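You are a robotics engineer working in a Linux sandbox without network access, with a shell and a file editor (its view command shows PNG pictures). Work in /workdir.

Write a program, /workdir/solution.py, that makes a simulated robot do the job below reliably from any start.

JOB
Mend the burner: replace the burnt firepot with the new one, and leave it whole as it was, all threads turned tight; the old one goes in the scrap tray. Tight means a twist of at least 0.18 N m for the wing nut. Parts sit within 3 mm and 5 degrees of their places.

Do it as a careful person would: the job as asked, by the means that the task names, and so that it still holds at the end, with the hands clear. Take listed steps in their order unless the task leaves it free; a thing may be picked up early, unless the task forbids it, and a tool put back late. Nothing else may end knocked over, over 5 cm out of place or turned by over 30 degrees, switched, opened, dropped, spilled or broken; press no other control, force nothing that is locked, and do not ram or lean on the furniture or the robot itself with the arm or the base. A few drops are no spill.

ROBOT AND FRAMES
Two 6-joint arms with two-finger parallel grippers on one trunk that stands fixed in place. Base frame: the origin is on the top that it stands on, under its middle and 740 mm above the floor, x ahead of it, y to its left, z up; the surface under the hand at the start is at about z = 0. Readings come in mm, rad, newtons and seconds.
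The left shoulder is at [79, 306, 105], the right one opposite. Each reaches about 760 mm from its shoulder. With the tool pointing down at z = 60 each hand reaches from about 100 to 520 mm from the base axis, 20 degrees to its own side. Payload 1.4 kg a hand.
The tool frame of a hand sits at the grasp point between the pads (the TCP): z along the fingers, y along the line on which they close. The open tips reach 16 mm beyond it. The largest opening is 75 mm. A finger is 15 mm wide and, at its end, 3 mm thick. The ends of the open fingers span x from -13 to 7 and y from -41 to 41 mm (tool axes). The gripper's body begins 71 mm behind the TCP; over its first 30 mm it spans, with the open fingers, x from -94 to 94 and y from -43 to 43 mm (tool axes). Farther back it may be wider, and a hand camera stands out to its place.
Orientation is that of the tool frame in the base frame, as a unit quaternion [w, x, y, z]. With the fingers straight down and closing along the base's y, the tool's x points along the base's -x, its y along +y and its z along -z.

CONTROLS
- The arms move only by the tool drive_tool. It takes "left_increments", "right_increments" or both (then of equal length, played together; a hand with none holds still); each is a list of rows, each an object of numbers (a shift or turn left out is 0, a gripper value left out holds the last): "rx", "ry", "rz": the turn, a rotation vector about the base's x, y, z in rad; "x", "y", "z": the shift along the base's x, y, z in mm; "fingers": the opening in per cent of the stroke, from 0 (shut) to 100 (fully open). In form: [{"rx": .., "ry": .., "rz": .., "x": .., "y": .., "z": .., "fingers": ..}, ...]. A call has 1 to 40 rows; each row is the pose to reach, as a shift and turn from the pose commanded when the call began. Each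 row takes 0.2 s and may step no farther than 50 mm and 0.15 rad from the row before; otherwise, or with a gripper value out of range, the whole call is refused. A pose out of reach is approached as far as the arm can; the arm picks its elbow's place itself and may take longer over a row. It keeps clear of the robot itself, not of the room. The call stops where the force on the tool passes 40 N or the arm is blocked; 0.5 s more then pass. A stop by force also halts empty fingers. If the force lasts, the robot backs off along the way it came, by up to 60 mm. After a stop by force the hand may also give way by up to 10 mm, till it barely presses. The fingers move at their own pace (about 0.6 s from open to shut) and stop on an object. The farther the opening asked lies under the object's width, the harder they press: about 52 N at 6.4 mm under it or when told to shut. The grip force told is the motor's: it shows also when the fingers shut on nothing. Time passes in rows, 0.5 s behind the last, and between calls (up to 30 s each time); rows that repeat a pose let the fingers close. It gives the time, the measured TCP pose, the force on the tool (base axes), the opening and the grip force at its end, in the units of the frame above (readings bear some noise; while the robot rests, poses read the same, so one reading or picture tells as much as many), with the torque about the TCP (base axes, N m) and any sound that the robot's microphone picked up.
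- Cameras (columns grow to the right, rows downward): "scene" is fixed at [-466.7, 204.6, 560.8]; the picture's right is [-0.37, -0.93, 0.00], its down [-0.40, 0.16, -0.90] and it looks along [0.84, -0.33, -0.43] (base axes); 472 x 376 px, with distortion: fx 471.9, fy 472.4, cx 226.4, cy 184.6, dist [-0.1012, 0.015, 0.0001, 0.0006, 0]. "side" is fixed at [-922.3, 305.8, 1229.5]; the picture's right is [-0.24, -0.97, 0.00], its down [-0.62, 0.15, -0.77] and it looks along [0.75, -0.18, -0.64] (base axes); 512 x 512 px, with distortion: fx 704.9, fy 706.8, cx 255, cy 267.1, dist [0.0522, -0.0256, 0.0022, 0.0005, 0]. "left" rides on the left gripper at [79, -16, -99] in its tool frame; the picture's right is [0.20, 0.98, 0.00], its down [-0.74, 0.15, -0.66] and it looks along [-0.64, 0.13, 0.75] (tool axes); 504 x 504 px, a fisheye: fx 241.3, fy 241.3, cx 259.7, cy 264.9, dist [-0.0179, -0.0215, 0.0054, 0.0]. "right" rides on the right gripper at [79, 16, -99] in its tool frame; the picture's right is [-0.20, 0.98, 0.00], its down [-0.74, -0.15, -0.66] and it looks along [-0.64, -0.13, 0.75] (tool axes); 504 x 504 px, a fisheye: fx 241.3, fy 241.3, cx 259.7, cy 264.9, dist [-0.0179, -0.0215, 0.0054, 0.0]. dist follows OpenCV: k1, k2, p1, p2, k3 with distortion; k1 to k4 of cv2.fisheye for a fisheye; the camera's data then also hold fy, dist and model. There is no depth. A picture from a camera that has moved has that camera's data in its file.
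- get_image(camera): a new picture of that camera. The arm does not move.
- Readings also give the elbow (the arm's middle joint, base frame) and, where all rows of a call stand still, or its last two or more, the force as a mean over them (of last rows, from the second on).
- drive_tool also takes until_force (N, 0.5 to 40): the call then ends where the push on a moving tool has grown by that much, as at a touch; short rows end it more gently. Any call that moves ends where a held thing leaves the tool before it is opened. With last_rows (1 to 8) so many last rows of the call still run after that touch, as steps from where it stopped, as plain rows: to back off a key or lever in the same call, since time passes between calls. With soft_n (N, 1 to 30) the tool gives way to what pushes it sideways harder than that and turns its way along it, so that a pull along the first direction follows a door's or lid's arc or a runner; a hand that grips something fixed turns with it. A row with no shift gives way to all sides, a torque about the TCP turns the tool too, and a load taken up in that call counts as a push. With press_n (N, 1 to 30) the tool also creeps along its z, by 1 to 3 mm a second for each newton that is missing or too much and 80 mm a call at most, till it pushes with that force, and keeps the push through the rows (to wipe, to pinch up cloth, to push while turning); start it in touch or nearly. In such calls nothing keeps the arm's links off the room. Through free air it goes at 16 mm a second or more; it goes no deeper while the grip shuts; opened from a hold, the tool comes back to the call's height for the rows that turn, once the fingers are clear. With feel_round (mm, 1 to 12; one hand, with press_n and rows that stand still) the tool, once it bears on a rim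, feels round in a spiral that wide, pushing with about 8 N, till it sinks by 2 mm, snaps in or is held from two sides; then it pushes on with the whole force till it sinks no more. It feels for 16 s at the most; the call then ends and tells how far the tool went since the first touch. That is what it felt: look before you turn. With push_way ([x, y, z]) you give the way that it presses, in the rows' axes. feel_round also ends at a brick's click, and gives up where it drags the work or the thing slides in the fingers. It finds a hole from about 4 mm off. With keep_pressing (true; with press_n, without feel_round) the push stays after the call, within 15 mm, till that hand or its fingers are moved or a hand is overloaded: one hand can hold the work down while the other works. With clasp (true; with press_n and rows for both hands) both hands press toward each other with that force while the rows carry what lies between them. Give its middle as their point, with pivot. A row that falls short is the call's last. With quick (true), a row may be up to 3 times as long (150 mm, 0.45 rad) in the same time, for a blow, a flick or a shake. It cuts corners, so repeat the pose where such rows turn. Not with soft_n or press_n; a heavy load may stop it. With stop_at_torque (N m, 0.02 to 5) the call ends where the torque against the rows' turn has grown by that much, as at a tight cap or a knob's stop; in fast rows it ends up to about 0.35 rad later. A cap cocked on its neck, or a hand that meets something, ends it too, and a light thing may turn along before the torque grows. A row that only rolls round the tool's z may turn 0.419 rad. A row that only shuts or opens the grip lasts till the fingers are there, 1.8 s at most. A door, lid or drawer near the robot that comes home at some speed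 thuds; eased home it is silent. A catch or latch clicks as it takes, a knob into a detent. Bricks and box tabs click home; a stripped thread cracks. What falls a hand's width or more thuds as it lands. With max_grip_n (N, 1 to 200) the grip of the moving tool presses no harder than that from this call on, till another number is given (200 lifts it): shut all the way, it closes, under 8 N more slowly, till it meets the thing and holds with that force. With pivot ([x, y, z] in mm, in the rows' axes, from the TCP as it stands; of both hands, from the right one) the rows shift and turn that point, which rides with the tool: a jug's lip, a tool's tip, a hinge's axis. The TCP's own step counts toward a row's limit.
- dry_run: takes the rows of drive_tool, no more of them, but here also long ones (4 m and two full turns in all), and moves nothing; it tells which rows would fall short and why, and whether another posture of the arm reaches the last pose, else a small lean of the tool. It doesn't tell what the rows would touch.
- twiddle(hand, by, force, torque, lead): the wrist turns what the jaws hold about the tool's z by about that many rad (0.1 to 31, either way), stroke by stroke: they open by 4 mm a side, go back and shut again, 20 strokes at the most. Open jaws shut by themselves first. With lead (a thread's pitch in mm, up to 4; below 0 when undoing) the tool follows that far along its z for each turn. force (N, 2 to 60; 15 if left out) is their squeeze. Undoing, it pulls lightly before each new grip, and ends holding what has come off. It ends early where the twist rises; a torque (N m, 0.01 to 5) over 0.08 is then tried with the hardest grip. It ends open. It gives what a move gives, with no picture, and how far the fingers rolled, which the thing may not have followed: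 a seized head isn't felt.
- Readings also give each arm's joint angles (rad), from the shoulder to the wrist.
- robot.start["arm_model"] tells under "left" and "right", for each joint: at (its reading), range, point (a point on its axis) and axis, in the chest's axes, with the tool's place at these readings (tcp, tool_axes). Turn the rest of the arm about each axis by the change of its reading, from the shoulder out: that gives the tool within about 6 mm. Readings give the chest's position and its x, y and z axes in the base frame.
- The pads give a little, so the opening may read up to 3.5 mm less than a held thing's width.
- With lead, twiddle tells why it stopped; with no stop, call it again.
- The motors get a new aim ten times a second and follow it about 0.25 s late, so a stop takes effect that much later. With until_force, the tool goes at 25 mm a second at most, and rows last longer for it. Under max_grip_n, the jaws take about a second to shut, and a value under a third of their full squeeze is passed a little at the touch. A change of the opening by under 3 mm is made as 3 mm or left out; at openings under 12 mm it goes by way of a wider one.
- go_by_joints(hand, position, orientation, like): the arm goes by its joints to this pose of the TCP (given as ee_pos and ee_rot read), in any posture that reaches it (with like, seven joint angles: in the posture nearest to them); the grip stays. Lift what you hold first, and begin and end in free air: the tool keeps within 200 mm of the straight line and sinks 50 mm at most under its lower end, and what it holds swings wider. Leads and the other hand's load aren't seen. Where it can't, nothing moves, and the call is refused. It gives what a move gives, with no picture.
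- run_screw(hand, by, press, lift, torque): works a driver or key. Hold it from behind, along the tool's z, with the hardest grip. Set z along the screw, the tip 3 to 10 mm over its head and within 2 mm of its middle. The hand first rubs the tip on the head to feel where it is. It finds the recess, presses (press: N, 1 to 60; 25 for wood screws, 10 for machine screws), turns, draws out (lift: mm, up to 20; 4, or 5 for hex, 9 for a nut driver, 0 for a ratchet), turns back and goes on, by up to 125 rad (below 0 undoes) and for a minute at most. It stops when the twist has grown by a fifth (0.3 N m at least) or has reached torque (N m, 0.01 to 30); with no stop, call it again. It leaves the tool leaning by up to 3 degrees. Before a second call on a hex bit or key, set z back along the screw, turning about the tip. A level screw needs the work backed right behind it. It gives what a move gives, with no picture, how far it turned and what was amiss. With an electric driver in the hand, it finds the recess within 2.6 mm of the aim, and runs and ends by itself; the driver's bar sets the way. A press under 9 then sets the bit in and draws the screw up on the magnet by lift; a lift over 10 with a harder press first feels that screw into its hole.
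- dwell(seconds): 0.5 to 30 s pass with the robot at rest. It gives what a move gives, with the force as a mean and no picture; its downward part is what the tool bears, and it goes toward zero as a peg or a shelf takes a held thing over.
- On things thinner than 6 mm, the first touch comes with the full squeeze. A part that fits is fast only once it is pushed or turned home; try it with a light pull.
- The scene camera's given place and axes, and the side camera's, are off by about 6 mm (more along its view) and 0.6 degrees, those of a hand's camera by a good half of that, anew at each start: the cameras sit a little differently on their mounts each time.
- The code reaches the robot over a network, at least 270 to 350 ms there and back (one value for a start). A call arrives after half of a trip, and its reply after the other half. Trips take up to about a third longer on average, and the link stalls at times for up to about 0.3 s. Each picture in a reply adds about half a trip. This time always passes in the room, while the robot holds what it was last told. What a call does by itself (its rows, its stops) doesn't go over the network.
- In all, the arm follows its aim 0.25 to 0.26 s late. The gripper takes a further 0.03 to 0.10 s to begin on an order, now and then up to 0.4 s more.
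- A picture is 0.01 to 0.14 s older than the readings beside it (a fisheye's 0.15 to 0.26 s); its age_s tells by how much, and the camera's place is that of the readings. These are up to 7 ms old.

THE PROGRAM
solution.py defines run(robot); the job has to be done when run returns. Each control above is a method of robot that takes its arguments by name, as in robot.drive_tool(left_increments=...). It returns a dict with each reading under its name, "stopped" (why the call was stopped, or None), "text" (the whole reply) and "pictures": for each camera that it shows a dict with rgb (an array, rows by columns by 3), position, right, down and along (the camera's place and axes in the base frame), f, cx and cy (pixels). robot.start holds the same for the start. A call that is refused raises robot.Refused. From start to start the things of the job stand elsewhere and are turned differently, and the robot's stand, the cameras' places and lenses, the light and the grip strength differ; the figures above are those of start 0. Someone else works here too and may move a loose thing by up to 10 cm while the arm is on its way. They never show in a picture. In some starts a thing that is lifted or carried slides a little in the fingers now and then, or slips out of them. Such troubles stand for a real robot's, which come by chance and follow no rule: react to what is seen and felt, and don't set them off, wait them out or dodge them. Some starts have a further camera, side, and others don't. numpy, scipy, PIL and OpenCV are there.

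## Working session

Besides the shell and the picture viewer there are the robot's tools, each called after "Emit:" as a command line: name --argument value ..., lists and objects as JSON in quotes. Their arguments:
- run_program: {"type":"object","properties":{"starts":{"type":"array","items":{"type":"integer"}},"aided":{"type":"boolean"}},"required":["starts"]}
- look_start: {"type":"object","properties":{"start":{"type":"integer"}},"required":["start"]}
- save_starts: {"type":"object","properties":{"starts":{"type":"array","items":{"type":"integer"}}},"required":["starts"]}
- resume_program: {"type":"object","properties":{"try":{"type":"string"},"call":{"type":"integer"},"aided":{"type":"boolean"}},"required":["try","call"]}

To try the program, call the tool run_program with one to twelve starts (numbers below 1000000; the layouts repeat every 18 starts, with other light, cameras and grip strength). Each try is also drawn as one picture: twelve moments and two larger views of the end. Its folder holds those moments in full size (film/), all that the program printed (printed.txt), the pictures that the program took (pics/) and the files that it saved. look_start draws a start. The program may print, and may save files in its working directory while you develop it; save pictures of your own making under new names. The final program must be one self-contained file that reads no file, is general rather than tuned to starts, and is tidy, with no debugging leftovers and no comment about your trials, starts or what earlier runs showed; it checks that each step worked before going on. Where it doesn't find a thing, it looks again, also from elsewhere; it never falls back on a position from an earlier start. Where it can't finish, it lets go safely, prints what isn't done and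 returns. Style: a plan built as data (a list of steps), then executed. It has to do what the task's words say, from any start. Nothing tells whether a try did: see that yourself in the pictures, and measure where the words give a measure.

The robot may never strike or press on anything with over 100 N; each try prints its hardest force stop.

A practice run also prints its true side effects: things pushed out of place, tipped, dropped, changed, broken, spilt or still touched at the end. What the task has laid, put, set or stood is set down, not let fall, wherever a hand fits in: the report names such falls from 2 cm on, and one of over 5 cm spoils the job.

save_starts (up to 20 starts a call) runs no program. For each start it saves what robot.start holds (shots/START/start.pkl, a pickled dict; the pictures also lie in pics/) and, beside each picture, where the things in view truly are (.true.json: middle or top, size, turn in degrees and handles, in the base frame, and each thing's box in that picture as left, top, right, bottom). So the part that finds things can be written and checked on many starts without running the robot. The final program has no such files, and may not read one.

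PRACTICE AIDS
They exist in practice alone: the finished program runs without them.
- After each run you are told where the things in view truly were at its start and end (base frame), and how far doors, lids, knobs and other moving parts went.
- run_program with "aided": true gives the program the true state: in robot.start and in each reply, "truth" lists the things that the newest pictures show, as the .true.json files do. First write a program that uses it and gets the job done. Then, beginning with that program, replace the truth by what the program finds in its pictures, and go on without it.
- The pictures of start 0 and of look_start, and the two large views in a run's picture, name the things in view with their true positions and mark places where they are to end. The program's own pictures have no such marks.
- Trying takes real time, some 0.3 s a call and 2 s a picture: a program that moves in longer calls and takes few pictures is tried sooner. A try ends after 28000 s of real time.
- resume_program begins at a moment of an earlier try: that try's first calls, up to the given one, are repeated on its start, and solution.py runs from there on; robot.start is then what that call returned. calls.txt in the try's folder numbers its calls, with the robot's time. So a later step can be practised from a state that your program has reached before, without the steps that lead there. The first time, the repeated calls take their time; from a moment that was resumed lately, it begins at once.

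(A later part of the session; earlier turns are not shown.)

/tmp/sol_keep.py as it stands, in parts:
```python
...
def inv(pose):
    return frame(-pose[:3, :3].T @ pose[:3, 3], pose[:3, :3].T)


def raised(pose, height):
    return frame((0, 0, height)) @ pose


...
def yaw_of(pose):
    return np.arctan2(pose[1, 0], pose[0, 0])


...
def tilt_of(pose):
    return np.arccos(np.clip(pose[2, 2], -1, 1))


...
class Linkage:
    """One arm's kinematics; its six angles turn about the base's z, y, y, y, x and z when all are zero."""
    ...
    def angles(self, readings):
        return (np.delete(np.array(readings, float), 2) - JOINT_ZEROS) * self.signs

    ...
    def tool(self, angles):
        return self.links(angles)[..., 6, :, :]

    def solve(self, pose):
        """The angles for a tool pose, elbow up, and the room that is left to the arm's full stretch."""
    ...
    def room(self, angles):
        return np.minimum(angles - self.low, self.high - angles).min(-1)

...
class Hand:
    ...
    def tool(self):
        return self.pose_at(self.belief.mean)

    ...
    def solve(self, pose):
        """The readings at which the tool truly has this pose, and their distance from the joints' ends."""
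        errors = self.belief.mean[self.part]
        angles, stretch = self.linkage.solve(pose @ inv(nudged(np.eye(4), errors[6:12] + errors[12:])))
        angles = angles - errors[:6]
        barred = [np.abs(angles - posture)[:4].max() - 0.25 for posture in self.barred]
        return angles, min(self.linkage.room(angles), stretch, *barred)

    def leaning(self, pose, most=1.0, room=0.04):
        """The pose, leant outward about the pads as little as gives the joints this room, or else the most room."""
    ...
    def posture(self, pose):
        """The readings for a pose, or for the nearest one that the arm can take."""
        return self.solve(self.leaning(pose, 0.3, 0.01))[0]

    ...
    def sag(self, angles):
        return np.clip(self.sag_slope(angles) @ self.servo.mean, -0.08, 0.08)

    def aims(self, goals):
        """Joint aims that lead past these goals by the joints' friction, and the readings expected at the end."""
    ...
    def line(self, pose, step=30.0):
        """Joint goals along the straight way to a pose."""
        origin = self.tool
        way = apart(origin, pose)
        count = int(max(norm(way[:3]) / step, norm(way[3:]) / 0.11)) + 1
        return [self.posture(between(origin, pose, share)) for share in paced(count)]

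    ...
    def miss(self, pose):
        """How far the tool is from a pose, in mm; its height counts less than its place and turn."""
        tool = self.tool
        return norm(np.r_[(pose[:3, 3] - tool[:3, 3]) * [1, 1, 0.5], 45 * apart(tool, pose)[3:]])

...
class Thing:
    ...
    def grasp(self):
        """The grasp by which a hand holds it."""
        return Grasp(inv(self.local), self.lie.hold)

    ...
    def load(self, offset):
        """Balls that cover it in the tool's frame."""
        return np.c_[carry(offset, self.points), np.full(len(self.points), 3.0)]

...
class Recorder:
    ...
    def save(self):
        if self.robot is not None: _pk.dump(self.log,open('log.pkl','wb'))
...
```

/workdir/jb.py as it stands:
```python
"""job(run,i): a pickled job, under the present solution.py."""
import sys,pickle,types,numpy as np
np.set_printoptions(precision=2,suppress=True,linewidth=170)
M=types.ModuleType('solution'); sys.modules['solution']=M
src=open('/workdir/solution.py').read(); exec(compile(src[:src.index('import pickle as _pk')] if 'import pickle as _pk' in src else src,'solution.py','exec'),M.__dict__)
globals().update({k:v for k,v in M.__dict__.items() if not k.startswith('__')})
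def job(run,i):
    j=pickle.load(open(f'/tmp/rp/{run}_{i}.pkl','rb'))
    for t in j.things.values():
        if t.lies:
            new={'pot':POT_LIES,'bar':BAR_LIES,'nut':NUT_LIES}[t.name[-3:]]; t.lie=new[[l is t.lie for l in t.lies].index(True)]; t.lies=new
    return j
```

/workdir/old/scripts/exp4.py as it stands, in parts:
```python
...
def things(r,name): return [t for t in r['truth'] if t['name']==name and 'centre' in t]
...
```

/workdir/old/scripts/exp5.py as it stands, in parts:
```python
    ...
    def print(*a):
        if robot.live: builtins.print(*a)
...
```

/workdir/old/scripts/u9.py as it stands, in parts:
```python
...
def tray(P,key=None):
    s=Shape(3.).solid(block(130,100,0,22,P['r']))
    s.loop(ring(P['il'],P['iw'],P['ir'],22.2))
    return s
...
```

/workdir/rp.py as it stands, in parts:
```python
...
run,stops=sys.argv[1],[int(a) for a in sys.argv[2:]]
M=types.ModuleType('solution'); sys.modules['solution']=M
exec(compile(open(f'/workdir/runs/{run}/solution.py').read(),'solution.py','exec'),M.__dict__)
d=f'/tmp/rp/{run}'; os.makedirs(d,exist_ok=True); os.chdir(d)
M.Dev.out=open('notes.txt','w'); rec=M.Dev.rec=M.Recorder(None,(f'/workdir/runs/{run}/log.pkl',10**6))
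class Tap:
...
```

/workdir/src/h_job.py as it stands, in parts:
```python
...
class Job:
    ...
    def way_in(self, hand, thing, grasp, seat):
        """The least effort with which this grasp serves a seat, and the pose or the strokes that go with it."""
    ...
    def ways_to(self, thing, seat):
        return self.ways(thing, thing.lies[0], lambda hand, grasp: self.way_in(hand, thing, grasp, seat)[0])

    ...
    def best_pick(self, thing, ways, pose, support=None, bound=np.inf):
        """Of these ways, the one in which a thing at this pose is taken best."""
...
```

```bash
cd /workdir && python3 - <<'E'
s=open('rp.py').read()
a="d=f'/tmp/rp/{run}'; os.makedirs(d,exist_ok=True); os.chdir(d)\n"
s=s.replace(a,'').replace("M=types.ModuleType",a+"M=types.ModuleType")
open('rp.py','w').write(s)
E
grep -n -E "blocked|discard|set_down|TESTDROP" runs/017_start85/notes.txt | head -30; echo; grep -E "TESTDROP|way |fetch|fit_in|free_spot|park|lay_aside" runs/017_start90/notes.txt | awk '$1>100 && $1<290' | head -60
```

```text
87:70 218   TESTDROP first nut [231.9 93.2 135.2 23.3 0.7] in burner [-67.1 0.4 132.9 102.6 0.4]
150:117 336    set_down first nut
227:186 523    set_down second nut
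252:212 566   set_down bar
258:224 593 discard old pot
278:239 618  set_down old pot tray
284:243 632     !! Trouble('the right arm was blocked')
286:245 636 discard old pot
288:245 636  set_down old pot tray
294:251 644     !! Trouble('the right arm was blocked')
296:253 648 discard old pot
298:253 648  set_down old pot tray
304:259 657     !! Trouble('the right arm was blocked')
306:261 661 discard old pot
308:261 661  set_down old pot tray
314:267 670     !! Trouble('the right arm was blocked')
316:269 673 discard old pot
318:269 673  set_down old pot tray
324:272 678     !! Trouble('the right arm was blocked')
326:274 682 discard old pot
328:274 682  set_down old pot tray
334:280 691     !! Trouble('the right arm was blocked')
336:282 695 discard old pot
338:282 695  set_down old pot tray
344:285 699     !! Trouble('the right arm was blocked')
349:287 703   set_down old pot
355:300 724    !! Trouble('the right arm was blocked')

136 396  lay_aside second nut
136 396   park second nut
136 396    free_spot [370.0 -25.0 0.0 -150.0 0.0] 
136 396     way left vias 2 gap 22 
148 419 lay_aside bar
149 420     way left vias 2 gap 24 cpu2.7
160 437  park bar
160 437   free_spot [320.0 525.0 0.0 150.0 0.0] 
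160 437    way left vias 2 gap 21 cpu4.1
171 463  fetch old pot
171 463      way left vias 2 gap 35 
172 469      way right vias 0 gap 44 
189 491    way right vias 2 gap 13 
203 513 fit_in new pot
203 513  fetch new pot
203 513      way right vias 0 gap 49 
216 529   way right vias 2 gap 15 
260 580 fit_in bar
260 580  fetch bar
260 580      way right vias 0 gap 45 
261 584      way left vias 2 gap 33 
272 601   way left vias 2 gap 24 cpu3.0
273 607   TESTDROP bar [423.0 465.3 315.0 124.5 38.4] in burner [-226.0 357.1 313.3 -177.6 38.4]
278 616 fit_in bar
278 616  fetch bar
279 617    way left vias 0 gap 40 
281 619    way left vias 2 gap 38 
283 624    way left vias 0 gap 43 
285 627    way left vias 2 gap 24 
287 643    way left vias 2 gap 41 
289 648    way left vias 2 gap 43 
```

```bash
cd /workdir && (./py rp.py 017_start85 225 241 243 2>&1 | tail -3 & ./py rp.py 017_start90 161 273 2>&1 | tail -3; wait); sed -n 258,300p runs/017_start85/notes.txt | cut -c1-170
```

```text
161 same
273 same
225 same
241 same
243 same
224 593 discard old pot
224 593  fetch old pot
224 593   ways r1.7/8 r1.7/8 r1.9/16 
224 593   take old pot
224 593    ways l0.0/0 l0.0/0 l0.5/8 
224 593    pick old pot
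224 593     come_to right burner 73 75
224 593      way left vias 2 gap 25 
225 598      way right vias 0 gap 28 
227 603      see burner OK ex0.86/304/c0 d [-2.8 0.8 0.3 -0.1 0.2 -0.7] at [244.6 28.0 1.3 -79.9 0.2] err [-7 -4 1 -3] tilt0 
227 603     aim right burner 1.80
228 605      reach miss 1.1 [-1.0 -0.4 -0.6] F[3 5 1] 
229 605      see burner OK ex0.83/331/c0 d [-1.1 0.4 0.3 0.1 0.1 0.1] at [244.7 28.6 1.2 -79.9 0.1] err [-7 -4 1 -3] tilt0 
229 605     aim right burner 1.10
231 608      reach miss 0.9 [0.0 -0.2 1.8] F[2 4 0] 
232 608      see burner OK ex0.80/363/c0 d [0.2 -0.3 -1.4 -0.1 -0.0 -0.0] at [244.6 28.5 0.3 -79.9 0.2] err [-7 -4 -0 -3] tilt0 
233 610      reach miss 1.0 [-0.8 0.6 -0.4] F[1 -0 2] 
234 610      see burner OK ex0.79/361/c0 d [-0.0 -0.1 0.1 -0.0 0.0 0.0] at [244.5 28.5 0.3 -79.9 0.2] err [-7 -4 -0 -3] tilt0 
236 614     taken right gap 53.8 lean 0 
238 616     see old pot OK ex0.72/171/c0 d [-0.2 -0.0 1.1 0.1 0.2 -0.1] loc [0.8 0.0 52.3 -0.1 0.1 -179.9] err [-7 -5 2 -3] tilt1 
239 618  set_down old pot tray
239 618   come_to right tray 55
239 618    way right vias 2 gap 11 
241 627    see old pot OK ex0.65/155/c0 d [0.1 0.0 -0.0 0.0 -0.0 -0.0] loc [0.8 0.0 52.3 -0.1 0.2 -179.9] err [-23 -18 9 -2] tilt10 
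241 627    see tray OK ex0.77/96/c8 d [-0.2 4.2 8.6 0.1 0.3 0.1] at [539.2 -357.3 5.4 60.2 0.2] err [-22 -16 5 -2] tilt0 
241 627   aim right tray 1.50
243 632     !! Trouble('the right arm was blocked')
243 632 recover
245 636 discard old pot
245 636  fetch old pot
245 636  set_down old pot tray
245 636   come_to right tray 55
245 636    way right vias 0 gap 35 
247 638    see old pot OK ex0.65/155/c0 d [0.0 0.0 -0.0 0.0 -0.0 0.0] loc [0.9 -0.0 52.3 -0.2 0.2 -179.9] err [-21 -20 5 -2] tilt10 
247 638    see tray OK ex0.78/93/c5 d [-2.5 -0.9 0.8 -0.1 0.3 0.0] at [539.2 -358.5 5.9 60.2 0.3] err [-22 -17 5 -2] tilt0 
247 638   aim right tray 1.50
251 644     !! Trouble('the right arm was blocked')
251 644 recover
253 648 discard old pot
253 648  fetch old pot
253 648  set_down old pot tray
253 648   come_to right tray 55
253 648    way right vias 0 gap 35 
```

```bash
cd /workdir && cat src/c_arm.py
```

```text
# ---------------------------------------------------------------- the arms' geometry

JOINT_AXES = (2, 1, 1, 1, 0, 2)
JOINT_STEPS = np.array([[0, 0, 0], [20, 0, 0], [0, 0, 264], [245, 0, 60], [0, 0, -74], [0, 0, 0.0]])
TCP_STEP = np.array([-44, 0, -166.3])
JOINT_ZEROS = np.array([0, 0, 1, 1, 1, 0]) * np.pi / 2

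# Balls that cover the arm, as link, x, y, z and radius; link 6 is the tool.
ARM_BALLS = np.array(
    [[1, 0, 0, z, 43] for z in (30, 90, 150, 210, 264)] + [[2, x, 0, 58, 43] for x in (20, 75, 130, 190, 245)]
    + [[3, 0, 0, -60, 46], [3, 45, 0, -74, 42], [3, 70, 0, -74, 42]]
    + [[6, -44, 0, -135, 40], [6, -44, 0, -98, 40], [6, 10, 0, -122, 14], [6, 45, 0, -113, 14], [6, 79, 0, -104, 24]]
    + [[6, x, y, -76, 21] for x in (-78, -44, -10) for y in (-32, 0, 32)], float)

# Balls that cover a finger, in rows from its tip to its root; y counts from its pad.
FINGER_ROWS = [(14.5, -4.5, 1.5, 3), (6, -11.5, 2.3, 4), (-3, -18.5, 3, 5), (-13, -26.5, 3.8, 5), (-23, -35, 6, 4),
               (-33, -43, 8, 4), (-45, -53, 10, 4), (-61, -68, 15, 3)]
FINGER_BALLS = np.array([[x, radius, z, radius] for z, back, radius, count in FINGER_ROWS
                         for x in np.linspace(back + radius, 7.7 - radius, count)])


def finger_balls(opening):
    one = FINGER_BALLS + [0, opening / 2, 0, 0]
    return np.vstack([one, one * [1, -1, 1, 1]])


class Linkage:
    """One arm's kinematics; its six angles turn about the base's z, y, y, y, x and z when all are zero."""

    def __init__(self, start, side):
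        model = start["arm_model"][side]
        self.foot = frame(start["chest position"], np.array(start["chest axes"], float).T) @ frame(
            np.r_[model["point"][0][:2], 0])
        mirror = np.sign(model["axis"][0][2])
        self.signs = np.array([mirror, 1, 1, 1, -mirror, -mirror])
        self.low, self.high = np.sort([self.angles(ends) for ends in np.array(model["range"]).T], 0)

    def angles(self, readings):
        return (np.delete(np.array(readings, float), 2) - JOINT_ZEROS) * self.signs

    def links(self, angles):
        """The frame of each joint, then the tool's, for one posture or an array of them."""
        out = [self.foot]
        for step, axis, angle in zip(JOINT_STEPS, JOINT_AXES, np.moveaxis(angles, -1, 0)):
            i, j = (axis + 1) % 3, (axis + 2) % 3
            link = np.tile(frame(step), np.shape(angle) + (1, 1))
            link[..., i, i] = link[..., j, j] = np.cos(angle)
            link[..., j, i], link[..., i, j] = np.sin(angle), -np.sin(angle)
            out.append(out[-1] @ link)
        return np.stack(out[1:] + [out[-1] @ frame(TCP_STEP, DOWN)], -3)

    def tool(self, angles):
        return self.links(angles)[..., 6, :, :]

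    def solve(self, pose):
        """The angles for a tool pose, elbow up, and the room that is left to the arm's full stretch."""
        local = inv(self.foot) @ pose
        axes = local[:3, :3] @ DOWN
        wrist = local[:3, 3] - axes @ TCP_STEP
        swing = np.arctan2(wrist[1], wrist[0])
        rest = spin(-swing) @ axes
        pitch = np.arctan2(rest[0, 2], rest[2, 2])
        out = np.hypot(wrist[0], wrist[1]) - JOINT_STEPS[1, 0] - JOINT_STEPS[4, 2] * np.sin(pitch)
        up = wrist[2] - JOINT_STEPS[4, 2] * np.cos(pitch)
        upper, lower, span = norm(JOINT_STEPS[2]), norm(JOINT_STEPS[3]), np.hypot(out, up)
        bend = np.arccos(np.clip((span ** 2 - upper ** 2 - lower ** 2) / (2 * upper * lower), -1, 1))
        shoulder = np.arctan2(out, up) - np.arctan2(lower * np.sin(bend), upper + lower * np.cos(bend))
        elbow = bend - np.arctan2(JOINT_STEPS[3, 0], JOINT_STEPS[3, 2])
        angles = np.array([swing, shoulder, elbow, pitch - shoulder - elbow,
                           -np.arcsin(np.clip(rest[1, 2], -1, 1)), np.arctan2(rest[1, 0], rest[1, 1])])
        return angles, (upper + lower - 5 - span) / 200

    def rates(self, angles, point):
        """How a point of the tool's frame shifts, and how the tool turns, with each joint."""
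        links = self.links(angles)
        axes = links[np.arange(6), :3, JOINT_AXES]
        return np.vstack([np.cross(axes, carry(links[6], point) - links[:6, :3, 3]).T, axes.T])

    def room(self, angles):
        return np.minimum(angles - self.low, self.high - angles).min(-1)

    def outreach(self, angles):
        """How far the wrist is in front of the arm's foot."""
        links = self.links(angles)
        return ((links[..., 4, :3, 3] - links[..., 0, :3, 3]) * links[..., 0, :3, 0]).sum(-1)

    def balls(self, angles, balls):
        """The middles of these balls at one posture or an array of them."""
        links = self.links(angles)[..., balls[:, 0].astype(int), :3, :]
        return np.einsum("...nij,nj->...ni", links[..., :3], balls[:, 1:4]) + links[..., 3]
```

```bash
cd /workdir && cat > /tmp/q1.py <<'E'
import pickle,numpy as np,sys
sys.path.insert(0,'/workdir')
from jb import *
L=pickle.load(open('/workdir/runs/017_start85/log.pkl','rb'))
j=job('017_start85',243); h=j.hands[1]
print('low',h.linkage.low,'high',h.linkage.high)
for i in range(240,260):
    n,k,r=L[i]
    if n=='drive_tool' and 'right_increments' in k:
        q=h.linkage.angles(r['right_joint angles']); row=k['right_increments'][-1]
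        print(i,len(k['right_increments']),np.array([row[a] for a in 'xyz']),np.degrees([row[a] for a in ('rx','ry','rz')]),'pos',np.array(r['right_ee_pos']),'q',q,'st %.3f'%h.linkage.solve(h.linkage.tool(q))[1],'F',r['right_force'],r['stopped'], r['text'][:0])
print(L[243][2]['text'][:600])
print(h.servo.mean, h.sag(h.angles))
E
./py /tmp/q1.py
```

```text
low [-2.58 -1.54 -1.54 -3.11 -1.54 -2.06] high [ 3.02  2.06  1.48 -0.03  1.54  2.06]
240 36 [ 325.   -402.58  -22.12] [-21.64  -9.47 139.06] pos [ 595.5 -345.8  124.8] q [-0.16  0.83 -0.87 -0.25 -0.02 -1.83] st 0.043 F [-0.3, -1.4, -5.6] None 
242 5 [ -7.96   0.37 -26.18] [ 1.16  4.27 -0.56] pos [ 589.4 -345.7  101.3] q [-0.16  0.85 -0.84 -0.24 -0.02 -1.84] st 0.053 F [-4.3, 1.1, -4.2] None 
243 2 [0.85 5.83 8.06] [-0.04 -0.93  1.41] pos [ 596.4 -343.5  108. ] q [-0.15  0.86 -0.87 -0.25 -0.02 -1.83] st 0.043 F [2.9, -1.5, -4.0] None 
244 2 [0. 0. 0.] [0. 0. 0.] pos [ 595.1 -343.1  105.9] q [-0.15  0.86 -0.87 -0.24 -0.02 -1.83] st 0.044 F [1.8, -0.7, -4.0] None 
245 8 [ 31.92 -11.51  67.31] [ -2.08 -14.25  -0.85] pos [ 610.5 -347.2  161. ] q [-0.16  0.81 -0.95 -0.27 -0.01 -1.83] st 0.022 F [-0.6, 0.2, -3.7] None 
246 5 [-33.5    5.09 -36.62] [ 1.75 10.35 -0.44] pos [ 590.6 -343.7  129.3] q [-0.16  0.81 -0.85 -0.23 -0.01 -1.84] st 0.048 F [-4.6, 1.0, -5.7] None 
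248 2 [ -3.95  -6.81 -38.66] [-0.62  5.61 -0.37] pos [ 592.7 -349.8  100.7] q [-0.16  0.87 -0.85 -0.24 -0.03 -1.84] st 0.048 F [3.5, -0.9, -5.0] None 
249 2 [-0.77 12.12 12.07] [ 0.88 -1.15  1.18] pos [ 595.9 -344.2  106.7] q [-0.15  0.87 -0.87 -0.24 -0.02 -1.84] st 0.043 F [8.3, -1.8, -1.9] None 
250 2 [-2.88 -1.2  -2.15] [0.02 0.65 0.32] pos [ 587.8 -342.6   99.8] q [-0.15  0.86 -0.84 -0.23 -0.02 -1.84] st 0.053 F [8.5, -1.5, -3.2] None 
251 2 [ 3.51 -0.67  6.26] [-0.12 -1.07 -0.32] pos [ 596.8 -345.1  115.6] q [-0.16  0.85 -0.88 -0.24 -0.02 -1.84] st 0.041 F [0.3, 0.2, -5.0] None 
252 2 [0. 0. 0.] [0. 0. 0.] pos [ 596.7 -344.5  115.2] q [-0.15  0.85 -0.88 -0.24 -0.02 -1.84] st 0.041 F [3.2, -1.0, -4.7] None 
253 8 [33.92 -9.19 64.62] [ -2.07 -14.28  -0.63] pos [ 609.6 -349.   161.7] q [-0.16  0.81 -0.95 -0.26 -0.02 -1.83] st 0.022 F [1.1, 0.9, -5.0] None 
254 5 [-32.87  10.39 -44.08] [ 1.67 11.13  0.72] pos [ 585.2 -343.3  123.2] q [-0.16  0.81 -0.83 -0.22 -0.02 -1.83] st 0.054 F [1.2, -0.7, -5.6] None 
256 2 [  3.14  -2.53 -30.03] [-0.57  3.65 -0.58] pos [ 594.6 -343.8  107.7] q [-0.15  0.85 -0.86 -0.25 -0.03 -1.84] st 0.047 F [-12.4, 1.7, -8.8] None 
257 2 [-6.01 -4.24 -5.24] [ 1.13  1.43 -0.51] pos [ 594.4 -346.9  104.8] q [-0.16  0.86 -0.86 -0.24 -0.02 -1.84] st 0.046 F [4.2, -0.5, -3.1] None 
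258 2 [-2.17  1.32  7.1 ] [-0.41 -0.46  0.33] pos [ 586.5 -345.8   93.7] q [-0.16  0.86 -0.83 -0.24 -0.02 -1.84] st 0.057 F [-9.1, 1.8, -9.5] None 
259 2 [ 4.51 -0.74  8.92] [-0.45 -1.61  0.07] pos [ 595.5 -345.   111.8] q [-0.15  0.85 -0.87 -0.25 -0.03 -1.84] st 0.044 F [0.3, 0.0, -6.2] None 
t: 631.7
left_ee_pos: [269.7, 329.4, 313.5]
left_ee_rot: [0.314, -0.067, 0.947, 0.019]
left_force: [-0.1, 0.4, 2.7]
left_ft_torque: [-0.01, 0.07, 0.07]
left_finger_gap: 52.6
left_grasp_force: 0.3
left_joint angles: [-0.147, -0.36, 0.0, 1.374, 1.487, 1.562, -0.002]
left_elbow: [-12.0, 288.8, 351.9]
right_ee_pos: [596.4, -343.5, 108.0]
right_ee_rot: [0.091, 0.832, 0.541, 0.088]
right_force: [2.9, -1.5, -4.0]
right_ft_torque: [-0.14, -0.77, -0.04]
right_finger_gap: 53.8
right_grasp_force: 52.6
right_joint angles: [-0.155, 0.862, 0.0, 0.702, 1.325, 1.588, 1.831]
right_elbow: [278.0, -334.2, 277.2]
[-0.    0.    0.   -0.01 -0.01  0.    0.18 -0.37 -0.26 -0.   -0.   -0.    0.67] [-0.    0.01  0.02 -0.01 -0.01  0.  ]
```

```bash
cd /workdir && cat > /tmp/q1.py <<'E'
import pickle,numpy as np,sys
sys.path.insert(0,'/workdir')
from jb import *
for i in (225,241,243):
    j=job('017_start85',i); h=j.hands[1]; pot=j.things['old pot']; seat=j.seats['tray']; tray=seat.support
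    print(i,'errs',np.degrees(h.belief.mean[h.part[:6]]),h.belief.mean[h.part[6:9]],'tray',tray.pose[:3,3],np.degrees(yaw_of(tray.pose)),np.degrees(tilt_of(tray.pose)),'tool tilt',180-np.degrees(tilt_of(h.tool)))
    if pot.held:
        c,pose=j.way_in(h,pot,pot.grasp,seat); g=tray.pose@pose@inv(pot.local)
        print(' cost',c,pose[:3,3],np.degrees(yaw_of(pose)),'goal',g[:3,3],180-np.degrees(tilt_of(g)),[(round(h.solve(raised(g,z))[1],3),round(180-np.degrees(tilt_of(h.leaning(raised(g,z),.3,.01))),1)) for z in (0,14,28,55)])
    else:
        for w in j.ways_to(pot,seat)[:8]: print('  ',w.hand.side,round(w.cost,1),round(180-np.degrees(tilt_of(w.grasp.pose))), round(j.best_pick(pot,[w],pot.pose,pot.holder).cost,1))
E
./py /tmp/q1.py
```

```text
225 errs [-2.86  0.09  0.36  5.82  0.74 -2.69] [-0.88  0.22 -0.15] tray [ 541.52 -359.18   -0.21] 60.021562205608284 0.09882313382452958 tool tilt 29.625752947525086
   right 0.7 8 10.4
   right 0.7 8 inf
   right 0.9 16 inf
   right 0.9 16 inf
   right 1.4 24 inf
   right 1.4 24 inf
   right 1.7 0 9.7
   right 1.7 0 inf
241 errs [-2.68 -0.07  0.64  5.71  0.53 -2.78] [-0.7   0.25 -0.09] tray [ 541.23 -359.4    -0.3 ] 60.02219383058142 0.10841998773823264 tool tilt 10.050508685147804
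 cost 1.508321610624691 [0. 0. 4.] 0.0 goal [ 540.7  -359.91   55.98] 0.21171875910602012 [(np.float64(0.12), np.float64(0.2)), (np.float64(0.091), np.float64(0.2)), (np.float64(0.061), np.float64(0.2)), (np.float64(-0.054), np.float64(1.6))]
243 errs [-2.7   0.38  0.42  5.51  0.63 -2.74] [-0.67  0.28 -0.02] tray [ 539.23 -357.31    5.39] 60.18441064094335 0.2127064247338167 tool tilt 6.5428538309027715
 cost 1.721938992314411 [0. 0. 4.] 0.0 goal [ 538.87 -357.77   61.67] 0.293753185803439 [(np.float64(0.114), np.float64(0.3)), (np.float64(0.085), np.float64(0.3)), (np.float64(0.054), np.float64(0.3)), (np.float64(-0.1), np.float64(2.3))]
```

```bash
cd /workdir && cat >> /tmp/q1.py <<'E'
print('now',h.angles,'stretch',h.linkage.solve(h.linkage.tool(h.angles))[1])
for z in (0,14,28,40):
    P=raised(g,z); q=h.solve(P)[0]; print(z,q,'read stretch %.3f'%h.linkage.solve(h.linkage.tool(q))[1],'room %.3f'%h.linkage.room(q),h.posture(P), h.barred)
P=raised(g,28); gl=h.line(P,20); print(np.array(gl)); a,e=h.aims(gl); print(np.array(a),e); print(h.linkage.solve(h.command)); print(h.miss(P))
E
./py /tmp/q1.py | tail -14
```

```text
 cost 1.508321610624691 [0. 0. 4.] 0.0 goal [ 540.7  -359.91   55.98] 0.21171875910602012 [(np.float64(0.12), np.float64(0.2)), (np.float64(0.091), np.float64(0.2)), (np.float64(0.061), np.float64(0.2)), (np.float64(-0.054), np.float64(1.6))]
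243 errs [-2.7   0.38  0.42  5.51  0.63 -2.74] [-0.67  0.28 -0.02] tray [ 539.23 -357.31    5.39] 60.18441064094335 0.2127064247338167 tool tilt 6.5428538309027715
 cost 1.721938992314411 [0. 0. 4.] 0.0 goal [ 538.87 -357.77   61.67] 0.293753185803439 [(np.float64(0.114), np.float64(0.3)), (np.float64(0.085), np.float64(0.3)), (np.float64(0.054), np.float64(0.3)), (np.float64(-0.1), np.float64(2.3))]
now [-0.16  0.85 -0.84 -0.24 -0.02 -1.84] stretch 0.052928542002168795
0 [-0.16  0.83 -0.68 -0.26 -0.02 -1.84] read stretch 0.111 room 0.222 [-0.16  0.83 -0.68 -0.26 -0.02 -1.84] []
14 [-0.16  0.84 -0.75 -0.19 -0.02 -1.84] read stretch 0.082 room 0.159 [-0.16  0.84 -0.75 -0.19 -0.02 -1.84] []
28 [-0.16  0.85 -0.84 -0.12 -0.02 -1.84] read stretch 0.052 room 0.088 [-0.16  0.85 -0.84 -0.12 -0.02 -1.84] []
40 [-0.16  0.88 -0.94 -0.05 -0.02 -1.84] read stretch 0.025 room 0.018 [-0.16  0.88 -0.94 -0.05 -0.02 -1.84] []
[[-0.16  0.85 -0.84 -0.18 -0.02 -1.84]
 [-0.16  0.85 -0.84 -0.12 -0.02 -1.84]]
[[-0.16  0.85 -0.87 -0.16 -0.   -1.84]
 [-0.15  0.84 -0.86 -0.11  0.   -1.83]] [-0.15  0.85 -0.84 -0.12 -0.01 -1.84]
(array([-0.16,  0.85, -0.85, -0.11,  0.  , -1.84]), np.float64(0.050216650887587665))
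28.066276311382232
```

```bash
cd /workdir && cat > /tmp/q2.py <<'E'
import pickle,numpy as np,sys,glob,os
sys.path.insert(0,'/workdir')
from jb import *
out=[]
for f in sorted(glob.glob('/workdir/runs/01[4-7]_start*/log.pkl')):
    try: L=pickle.load(open(f,'rb'))
    except Exception: continue
    lk={s:Linkage(L[0][2],s) for s in ('left','right')}
    for i,(n,k,r) in enumerate(L):
        if n!='drive_tool': continue
        s='left' if 'left_increments' in k else 'right'
        q=lk[s].angles(r[s+'_joint angles'])
        out.append((int(f.split('start')[1].split('/')[0]),i,s=='left',*q,r[s+'_finger_gap'],r[s+'_grasp_force']))
    del L
out=np.array(out); np.save('/tmp/allq.npy',out)
E
./py /tmp/q2.py; cat > /tmp/q3.py <<'E'
import numpy as np
np.set_printoptions(precision=2,suppress=True,linewidth=170)
o=np.load('/tmp/allq.npy'); print(len(o))
for a in np.arange(-2.1,2.1,0.3):
    m=(o[:,8]>=a)&(o[:,8]<a+.3); x=o[m]; mm=x[:,10]>20
    print('%.1f'%a,m.sum(),'empty top',np.sort(x[~mm,6])[::-1][:4],'grip top',np.sort(x[mm,6])[::-1][:6])
E
./py /tmp/q3.py
```

```text
17761
-2.1 1021 empty top [-0.06 -0.06 -0.06 -0.06] grip top [-0.07 -0.07 -0.07 -0.08 -0.08 -0.08]
-1.8 1014 empty top [-0.05 -0.05 -0.05 -0.05] grip top [-0.05 -0.06 -0.08 -0.08 -0.09 -0.09]
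-1.5 2845 empty top [-0.04 -0.06 -0.06 -0.06] grip top [-0.04 -0.06 -0.06 -0.06 -0.06 -0.06]
-1.2 768 empty top [-0.04 -0.04 -0.05 -0.05] grip top [-0.06 -0.06 -0.07 -0.07 -0.07 -0.07]
-0.9 563 empty top [-0.03 -0.04 -0.04 -0.04] grip top [-0.06 -0.07 -0.07 -0.07 -0.07 -0.08]
-0.6 639 empty top [-0.05 -0.05 -0.05 -0.05] grip top [-0.05 -0.05 -0.05 -0.06 -0.06 -0.06]
-0.3 1309 empty top [-0.05 -0.05 -0.05 -0.05] grip top [-0.06 -0.06 -0.06 -0.06 -0.07 -0.07]
0.0 1319 empty top [-0.05 -0.05 -0.05 -0.06] grip top [-0.07 -0.07 -0.07 -0.08 -0.08 -0.08]
0.3 899 empty top [-0.05 -0.05 -0.05 -0.05] grip top [-0.07 -0.08 -0.08 -0.08 -0.09 -0.09]
0.6 827 empty top [-0.06 -0.06 -0.06 -0.06] grip top [-0.1  -0.1  -0.11 -0.12 -0.12 -0.12]
0.9 1258 empty top [-0.05 -0.05 -0.05 -0.05] grip top [-0.04 -0.07 -0.07 -0.07 -0.07 -0.07]
1.2 3582 empty top [-0.06 -0.06 -0.06 -0.06] grip top [-0.05 -0.06 -0.07 -0.08 -0.08 -0.08]
1.5 1240 empty top [-0.06 -0.07 -0.07 -0.07] grip top [-0.04 -0.05 -0.05 -0.05 -0.06 -0.06]
1.8 477 empty top [-0.05 -0.05 -0.05 -0.06] grip top [-0.06 -0.08 -0.08 -0.1  -0.1  -0.1 ]
2.1 0 empty top [] grip top []
```

```bash
cd /workdir && cat > /tmp/q3.py <<'E'
import numpy as np,pickle,sys
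sys.path.insert(0,'/workdir')
from jb import *
o=np.load('/tmp/allq.npy')
x=o[(o[:,0]==85)&(o[:,2]==0)]
print(x[:,[1,4,5,6,7,8,9]][(x[:,6]>-0.3)][:24])
for s in np.unique(o[:,0]):
    print(int(s),*['%.2f'%o[(o[:,0]==s)&(o[:,2]==k),6].max() for k in (1,0)],end=' | ')
L=pickle.load(open('/workdir/runs/017_start85/log.pkl','rb'))
for i in (240,242,245): print('\n',i,L[i][2]['right_ft_torque'],[l for l in L[i][2]['text'].split('\n') if not l.startswith(('left_','right_','t:'))])
print([(t['name'],t.get('centre'),t.get('yaw'),t.get('size')) for t in L[0][2]['truth']])
E
./py /tmp/q3.py
```

```text
[[  2.    -0.04   0.14  -0.11   0.01   0.1   75.  ]
 [  4.    -0.36  -0.2   -0.08  -0.01  -0.    75.  ]
 [ 14.    -0.1   -0.45  -0.09   0.01   1.92  75.  ]
 [ 16.    -0.1   -0.45  -0.09  -0.     1.93  75.  ]
 [ 18.    -0.1   -0.45  -0.09  -0.    -1.92  75.  ]
 [ 20.    -0.1   -0.46  -0.08   0.    -1.9   75.  ]
 [ 22.    -0.36  -0.19  -0.07  -0.     0.    75.  ]
 [226.     0.57  -0.6   -0.1   -0.01   0.68  75.  ]
 [228.     0.57  -0.45  -0.22  -0.01   0.67  75.  ]
 [237.     0.56  -0.43  -0.25  -0.01   0.67  53.8 ]
 [239.     0.57  -0.56  -0.15  -0.01   0.67  53.8 ]
 [240.     0.83  -0.87  -0.25  -0.02  -1.83  53.8 ]
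 [242.     0.85  -0.84  -0.24  -0.02  -1.84  53.8 ]
 [243.     0.86  -0.87  -0.25  -0.02  -1.83  53.8 ]
 [244.     0.86  -0.87  -0.24  -0.02  -1.83  53.8 ]
 [245.     0.81  -0.95  -0.27  -0.01  -1.83  53.8 ]
 [246.     0.81  -0.85  -0.23  -0.01  -1.84  53.8 ]
 [248.     0.87  -0.85  -0.24  -0.03  -1.84  53.8 ]
 [249.     0.87  -0.87  -0.24  -0.02  -1.84  53.8 ]
 [250.     0.86  -0.84  -0.23  -0.02  -1.84  53.8 ]
 [251.     0.85  -0.88  -0.24  -0.02  -1.84  53.8 ]
 [252.     0.85  -0.88  -0.24  -0.02  -1.84  53.8 ]
 [253.     0.81  -0.95  -0.26  -0.02  -1.83  53.8 ]
 [254.     0.81  -0.83  -0.22  -0.02  -1.83  53.8 ]]
2 -0.07 -0.06 | 9 -0.07 -0.08 | 11 -0.04 -0.07 | 37 -0.06 -0.07 | 38 -0.06 -0.06 | 40 -0.07 -0.05 | 42 -0.07 -0.07 | 43 -0.03 -0.06 | 44 -0.05 -0.07 | 46 -0.05 -0.07 | 49 -0.05 -0.06 | 50 -0.07 -0.07 | 57 -0.07 -0.07 | 59 -0.05 -0.05 | 63 -0.07 -0.07 | 72 -0.06 -0.07 | 73 -0.04 -0.07 | 74 -0.07 -0.05 | 75 -0.05 -0.06 | 76 -0.06 -0.05 | 77 -0.05 -0.05 | 78 -0.07 -0.05 | 79 -0.06 -0.07 | 80 -0.06 -0.07 | 81 -0.07 -0.07 | 82 -0.05 -0.07 | 83 -0.07 -0.06 | 84 -0.07 -0.07 | 85 -0.05 -0.07 | 86 -0.06 -0.07 | 87 -0.05 -0.05 | 88 -0.07 -0.07 | 90 -0.07 -0.06 | 91 -0.06 -0.06 | 92 -0.07 -0.05 | 93 -0.05 -0.05 | 94 -0.05 -0.07 | 95 -0.05 -0.05 | 
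 240 [-0.11, -0.75, 0.08] ["right joints allow a turn about the tool's z of: [0.175, -0.175]", 'chest position: [0.2, -0.1, 104.9]', 'chest axes: [[1.0, 0.0, -0.0001], [0.0, 1.0, 0.0], [0.0001, 0.0, 1.0]]']

 242 [-0.17, -0.73, 0.03] ["right joints allow a turn about the tool's z of: [0.175, -0.175]", 'chest position: [0.2, -0.1, 104.9]', 'chest axes: [[1.0, 0.0, -0.0001], [0.0, 1.0, 0.0], [0.0001, 0.0, 1.0]]']

 245 [-0.04, -0.55, -0.02] ["right joints allow a turn about the tool's z of: [0.175, -0.175]", 'chest position: [0.2, -0.1, 104.9]', 'chest axes: [[1.0, 0.0, -0.0001], [0.0, 1.0, 0.0], [0.0001, 0.0, 1.0]]']
[('burner base', [266.0, 36.0, 48.0], -77.0, [180.0, 134.0, 95.0]), ('new firepot', [432.0, -92.0, 30.0], 93.0, [90.0, 54.0, 60.0]), ('baffle bar', [251.0, 32.0, 92.0], -77.0, [164.0, 28.0, 20.0]), ('wing nut', [236.0, 99.0, 98.0], -77.0, [38.0, 15.0, 22.0]), ('wing nut', [266.0, -34.0, 98.0], -77.0, [38.0, 15.0, 22.0]), ('burnt firepot', [251.0, 32.0, 52.0], -77.0, [90.0, 54.0, 60.0]), ('scrap tray', None, 62.0, [124.0, 94.0]), ('leaflet', [504.0, 208.0, 133.0], -44.0, [420.0, 193.0, 265.0]), ('scrap tray', [561.0, -341.0, 11.0], 62.0, [130.0, 100.0, 22.0]), ('white tile shard', [233.0, 445.0, 9.0], -136.0, [63.0, 33.0, 17.0])]
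```

```bash
cd /workdir && cat > /tmp/q3.py <<'E'
import numpy as np,pickle,sys
sys.path.insert(0,'/workdir')
from jb import *
L=pickle.load(open('/workdir/runs/017_start85/log.pkl','rb'))
lk=Linkage(L[0][2],'right')
cmd=None
for i in list(range(226,247))+list(range(283,302)):
    n,k,r=L[i]
    if n=='drive_tool' and 'right_increments' in k: print(i,len(k['right_increments']),lk.angles(r['right_joint angles']),r['right_force'],r['right_ft_torque'],[l[-16:] for l in r['text'].split('\n') if 'allow' in l])
E
./py /tmp/q3.py; ls runs/017_start85/ runs/017_start85/film
```

```text
226 16 [ 1.17  0.57 -0.6  -0.1  -0.01  0.68] [-2.0, -4.5, -2.6] [0.09, 0.0, -0.02] [' [2.793, -1.396]']
228 2 [ 1.18  0.57 -0.45 -0.22 -0.01  0.67] [2.9, 5.2, 1.3] [-0.08, 0.06, 0.06] [' [2.793, -1.396]']
230 2 [ 1.18  0.56 -0.28 -0.39 -0.01  0.67] [3.1, 6.5, 1.6] [-0.07, 0.04, 0.01] [' [2.793, -1.396]']
231 1 [ 1.18  0.56 -0.29 -0.37 -0.01  0.67] [2.5, 4.0, 0.1] [-0.01, 0.05, 0.06] [' [2.793, -1.396]']
233 1 [ 1.18  0.56 -0.28 -0.39 -0.    0.67] [0.7, -0.2, 2.5] [-0.08, 0.01, 0.05] [' [2.793, -1.396]']
235 2 [ 1.17  0.56 -0.28 -0.39 -0.    0.67] [-1.0, -0.9, 0.5] [0.0, -0.02, -0.02] [' [2.793, -1.396]']
236 2 [ 1.17  0.56 -0.28 -0.39 -0.    0.67] [-0.5, -0.2, 2.9] [-0.04, -0.08, -0.05] [' [2.793, -1.396]']
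237 7 [ 1.17  0.56 -0.43 -0.25 -0.01  0.67] [-2.7, -6.3, -7.2] [0.1, -0.05, -0.05] [' [2.793, -1.396]']
239 2 [ 1.17  0.57 -0.56 -0.15 -0.01  0.67] [-1.3, -5.7, -5.7] [0.1, -0.07, -0.05] [' [2.793, -1.396]']
240 36 [-0.16  0.83 -0.87 -0.25 -0.02 -1.83] [-0.3, -1.4, -5.6] [-0.11, -0.75, 0.08] [' [0.175, -0.175]']
242 5 [-0.16  0.85 -0.84 -0.24 -0.02 -1.84] [-4.3, 1.1, -4.2] [-0.17, -0.73, 0.03] [' [0.175, -0.175]']
243 2 [-0.15  0.86 -0.87 -0.25 -0.02 -1.83] [2.9, -1.5, -4.0] [-0.14, -0.77, -0.04] [' [0.175, -0.175]']
244 2 [-0.15  0.86 -0.87 -0.24 -0.02 -1.83] [1.8, -0.7, -4.0] [-0.17, -0.81, -0.06] [' [0.175, -0.175]']
245 8 [-0.16  0.81 -0.95 -0.27 -0.01 -1.83] [-0.6, 0.2, -3.7] [-0.04, -0.55, -0.02] [' [0.175, -0.175]']
246 5 [-0.16  0.81 -0.85 -0.23 -0.01 -1.84] [-4.6, 1.0, -5.7] [-0.15, -0.81, -0.04] [' [0.175, -0.175]']
283 5 [-0.16  0.82 -0.86 -0.23 -0.03 -1.84] [10.0, -1.4, -2.1] [-0.16, -0.81, -0.05] [' [0.175, -0.175]']
285 2 [-0.15  0.87 -0.89 -0.25 -0.04 -1.83] [-1.8, 0.0, -7.2] [-0.12, -1.06, -0.05] ['of: [0.175, 0.0]']
286 2 [-0.15  0.87 -0.89 -0.25 -0.04 -1.83] [-2.7, -0.3, -6.4] [-0.14, -1.09, 0.0] ['of: [0.175, 0.0]']
287 8 [-0.15  0.83 -0.98 -0.28 -0.03 -1.83] [-2.2, 0.7, -5.9] [-0.08, -0.64, -0.01] [' [0.175, -0.175]']
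288 18 [-0.58  0.75 -0.68 -0.19 -0.03 -1.41] [3.6, -1.9, -3.1] [-0.09, -0.23, -0.02] [' [0.524, -0.524]']
290 2 [-0.58  0.73 -0.51 -0.31 -0.02 -1.42] [8.1, -5.1, -1.7] [0.0, 0.0, 0.0] [' [0.524, -3.665]']
291 1 [-0.58  0.72 -0.5  -0.32 -0.02 -1.42] [-0.1, 0.8, -3.9] [-0.04, -0.03, 0.03] [' [0.524, -3.665]']
292 1 [-0.58  0.71 -0.5  -0.33 -0.02 -1.41] [-2.8, 2.2, -5.5] [-0.04, 0.02, -0.05] [' [0.524, -3.491]']
293 2 [-0.58  0.71 -0.47 -0.36 -0.02 -1.42] [-4.2, 2.1, -3.0] [-0.06, -0.04, 0.01] [' [0.524, -3.665]']
294 2 [-0.58  0.72 -0.46 -0.37 -0.01 -1.42] [2.8, -1.8, 1.3] [0.02, 0.01, -0.05] [' [0.524, -3.491]']
295 2 [-0.58  0.71 -0.46 -0.37 -0.02 -1.42] [4.0, -3.8, 2.9] [0.09, -0.03, 0.01] [' [0.524, -3.665]']
296 3 [-0.58  0.71 -0.46 -0.37 -0.01 -1.42] [1.9, -1.7, -1.1] [0.03, -0.07, -0.01] [' [0.524, -3.665]']
297 2 [-0.58  0.71 -0.46 -0.37 -0.01 -1.42] [2.5, -2.4, 0.2] [-0.01, 0.0, -0.02] [' [0.524, -3.665]']
298 7 [-0.58  0.72 -0.68 -0.19 -0.02 -1.42] [-6.2, 3.3, -3.8] [-0.16, -0.21, 0.0] [' [0.524, -0.349]']
300 2 [-0.58  0.77 -0.84 -0.22 -0.02 -1.42] [0.7, -0.4, -3.1] [-0.45, -0.66, -0.03] ['of: [0.524, 0.0]']
runs/017_start85/:
calls.txt
film
film.png
log.pkl
notes.txt
pics
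printed.txt
solution.py

runs/017_start85/film:
00_0s.png
01_29s.png
02_70s.png
03_110s.png
04_147s.png
05_187s.png
06_237s.png
07_300s.png
08_373s.png
09_490s.png
10_610s.png
11_724s.pngTraceback (most recent call last):
  File "/tmp/q3.py", line 8, in <module>
    n,k,r=L[i]
          ~^^^
IndexError: list index out of range
```

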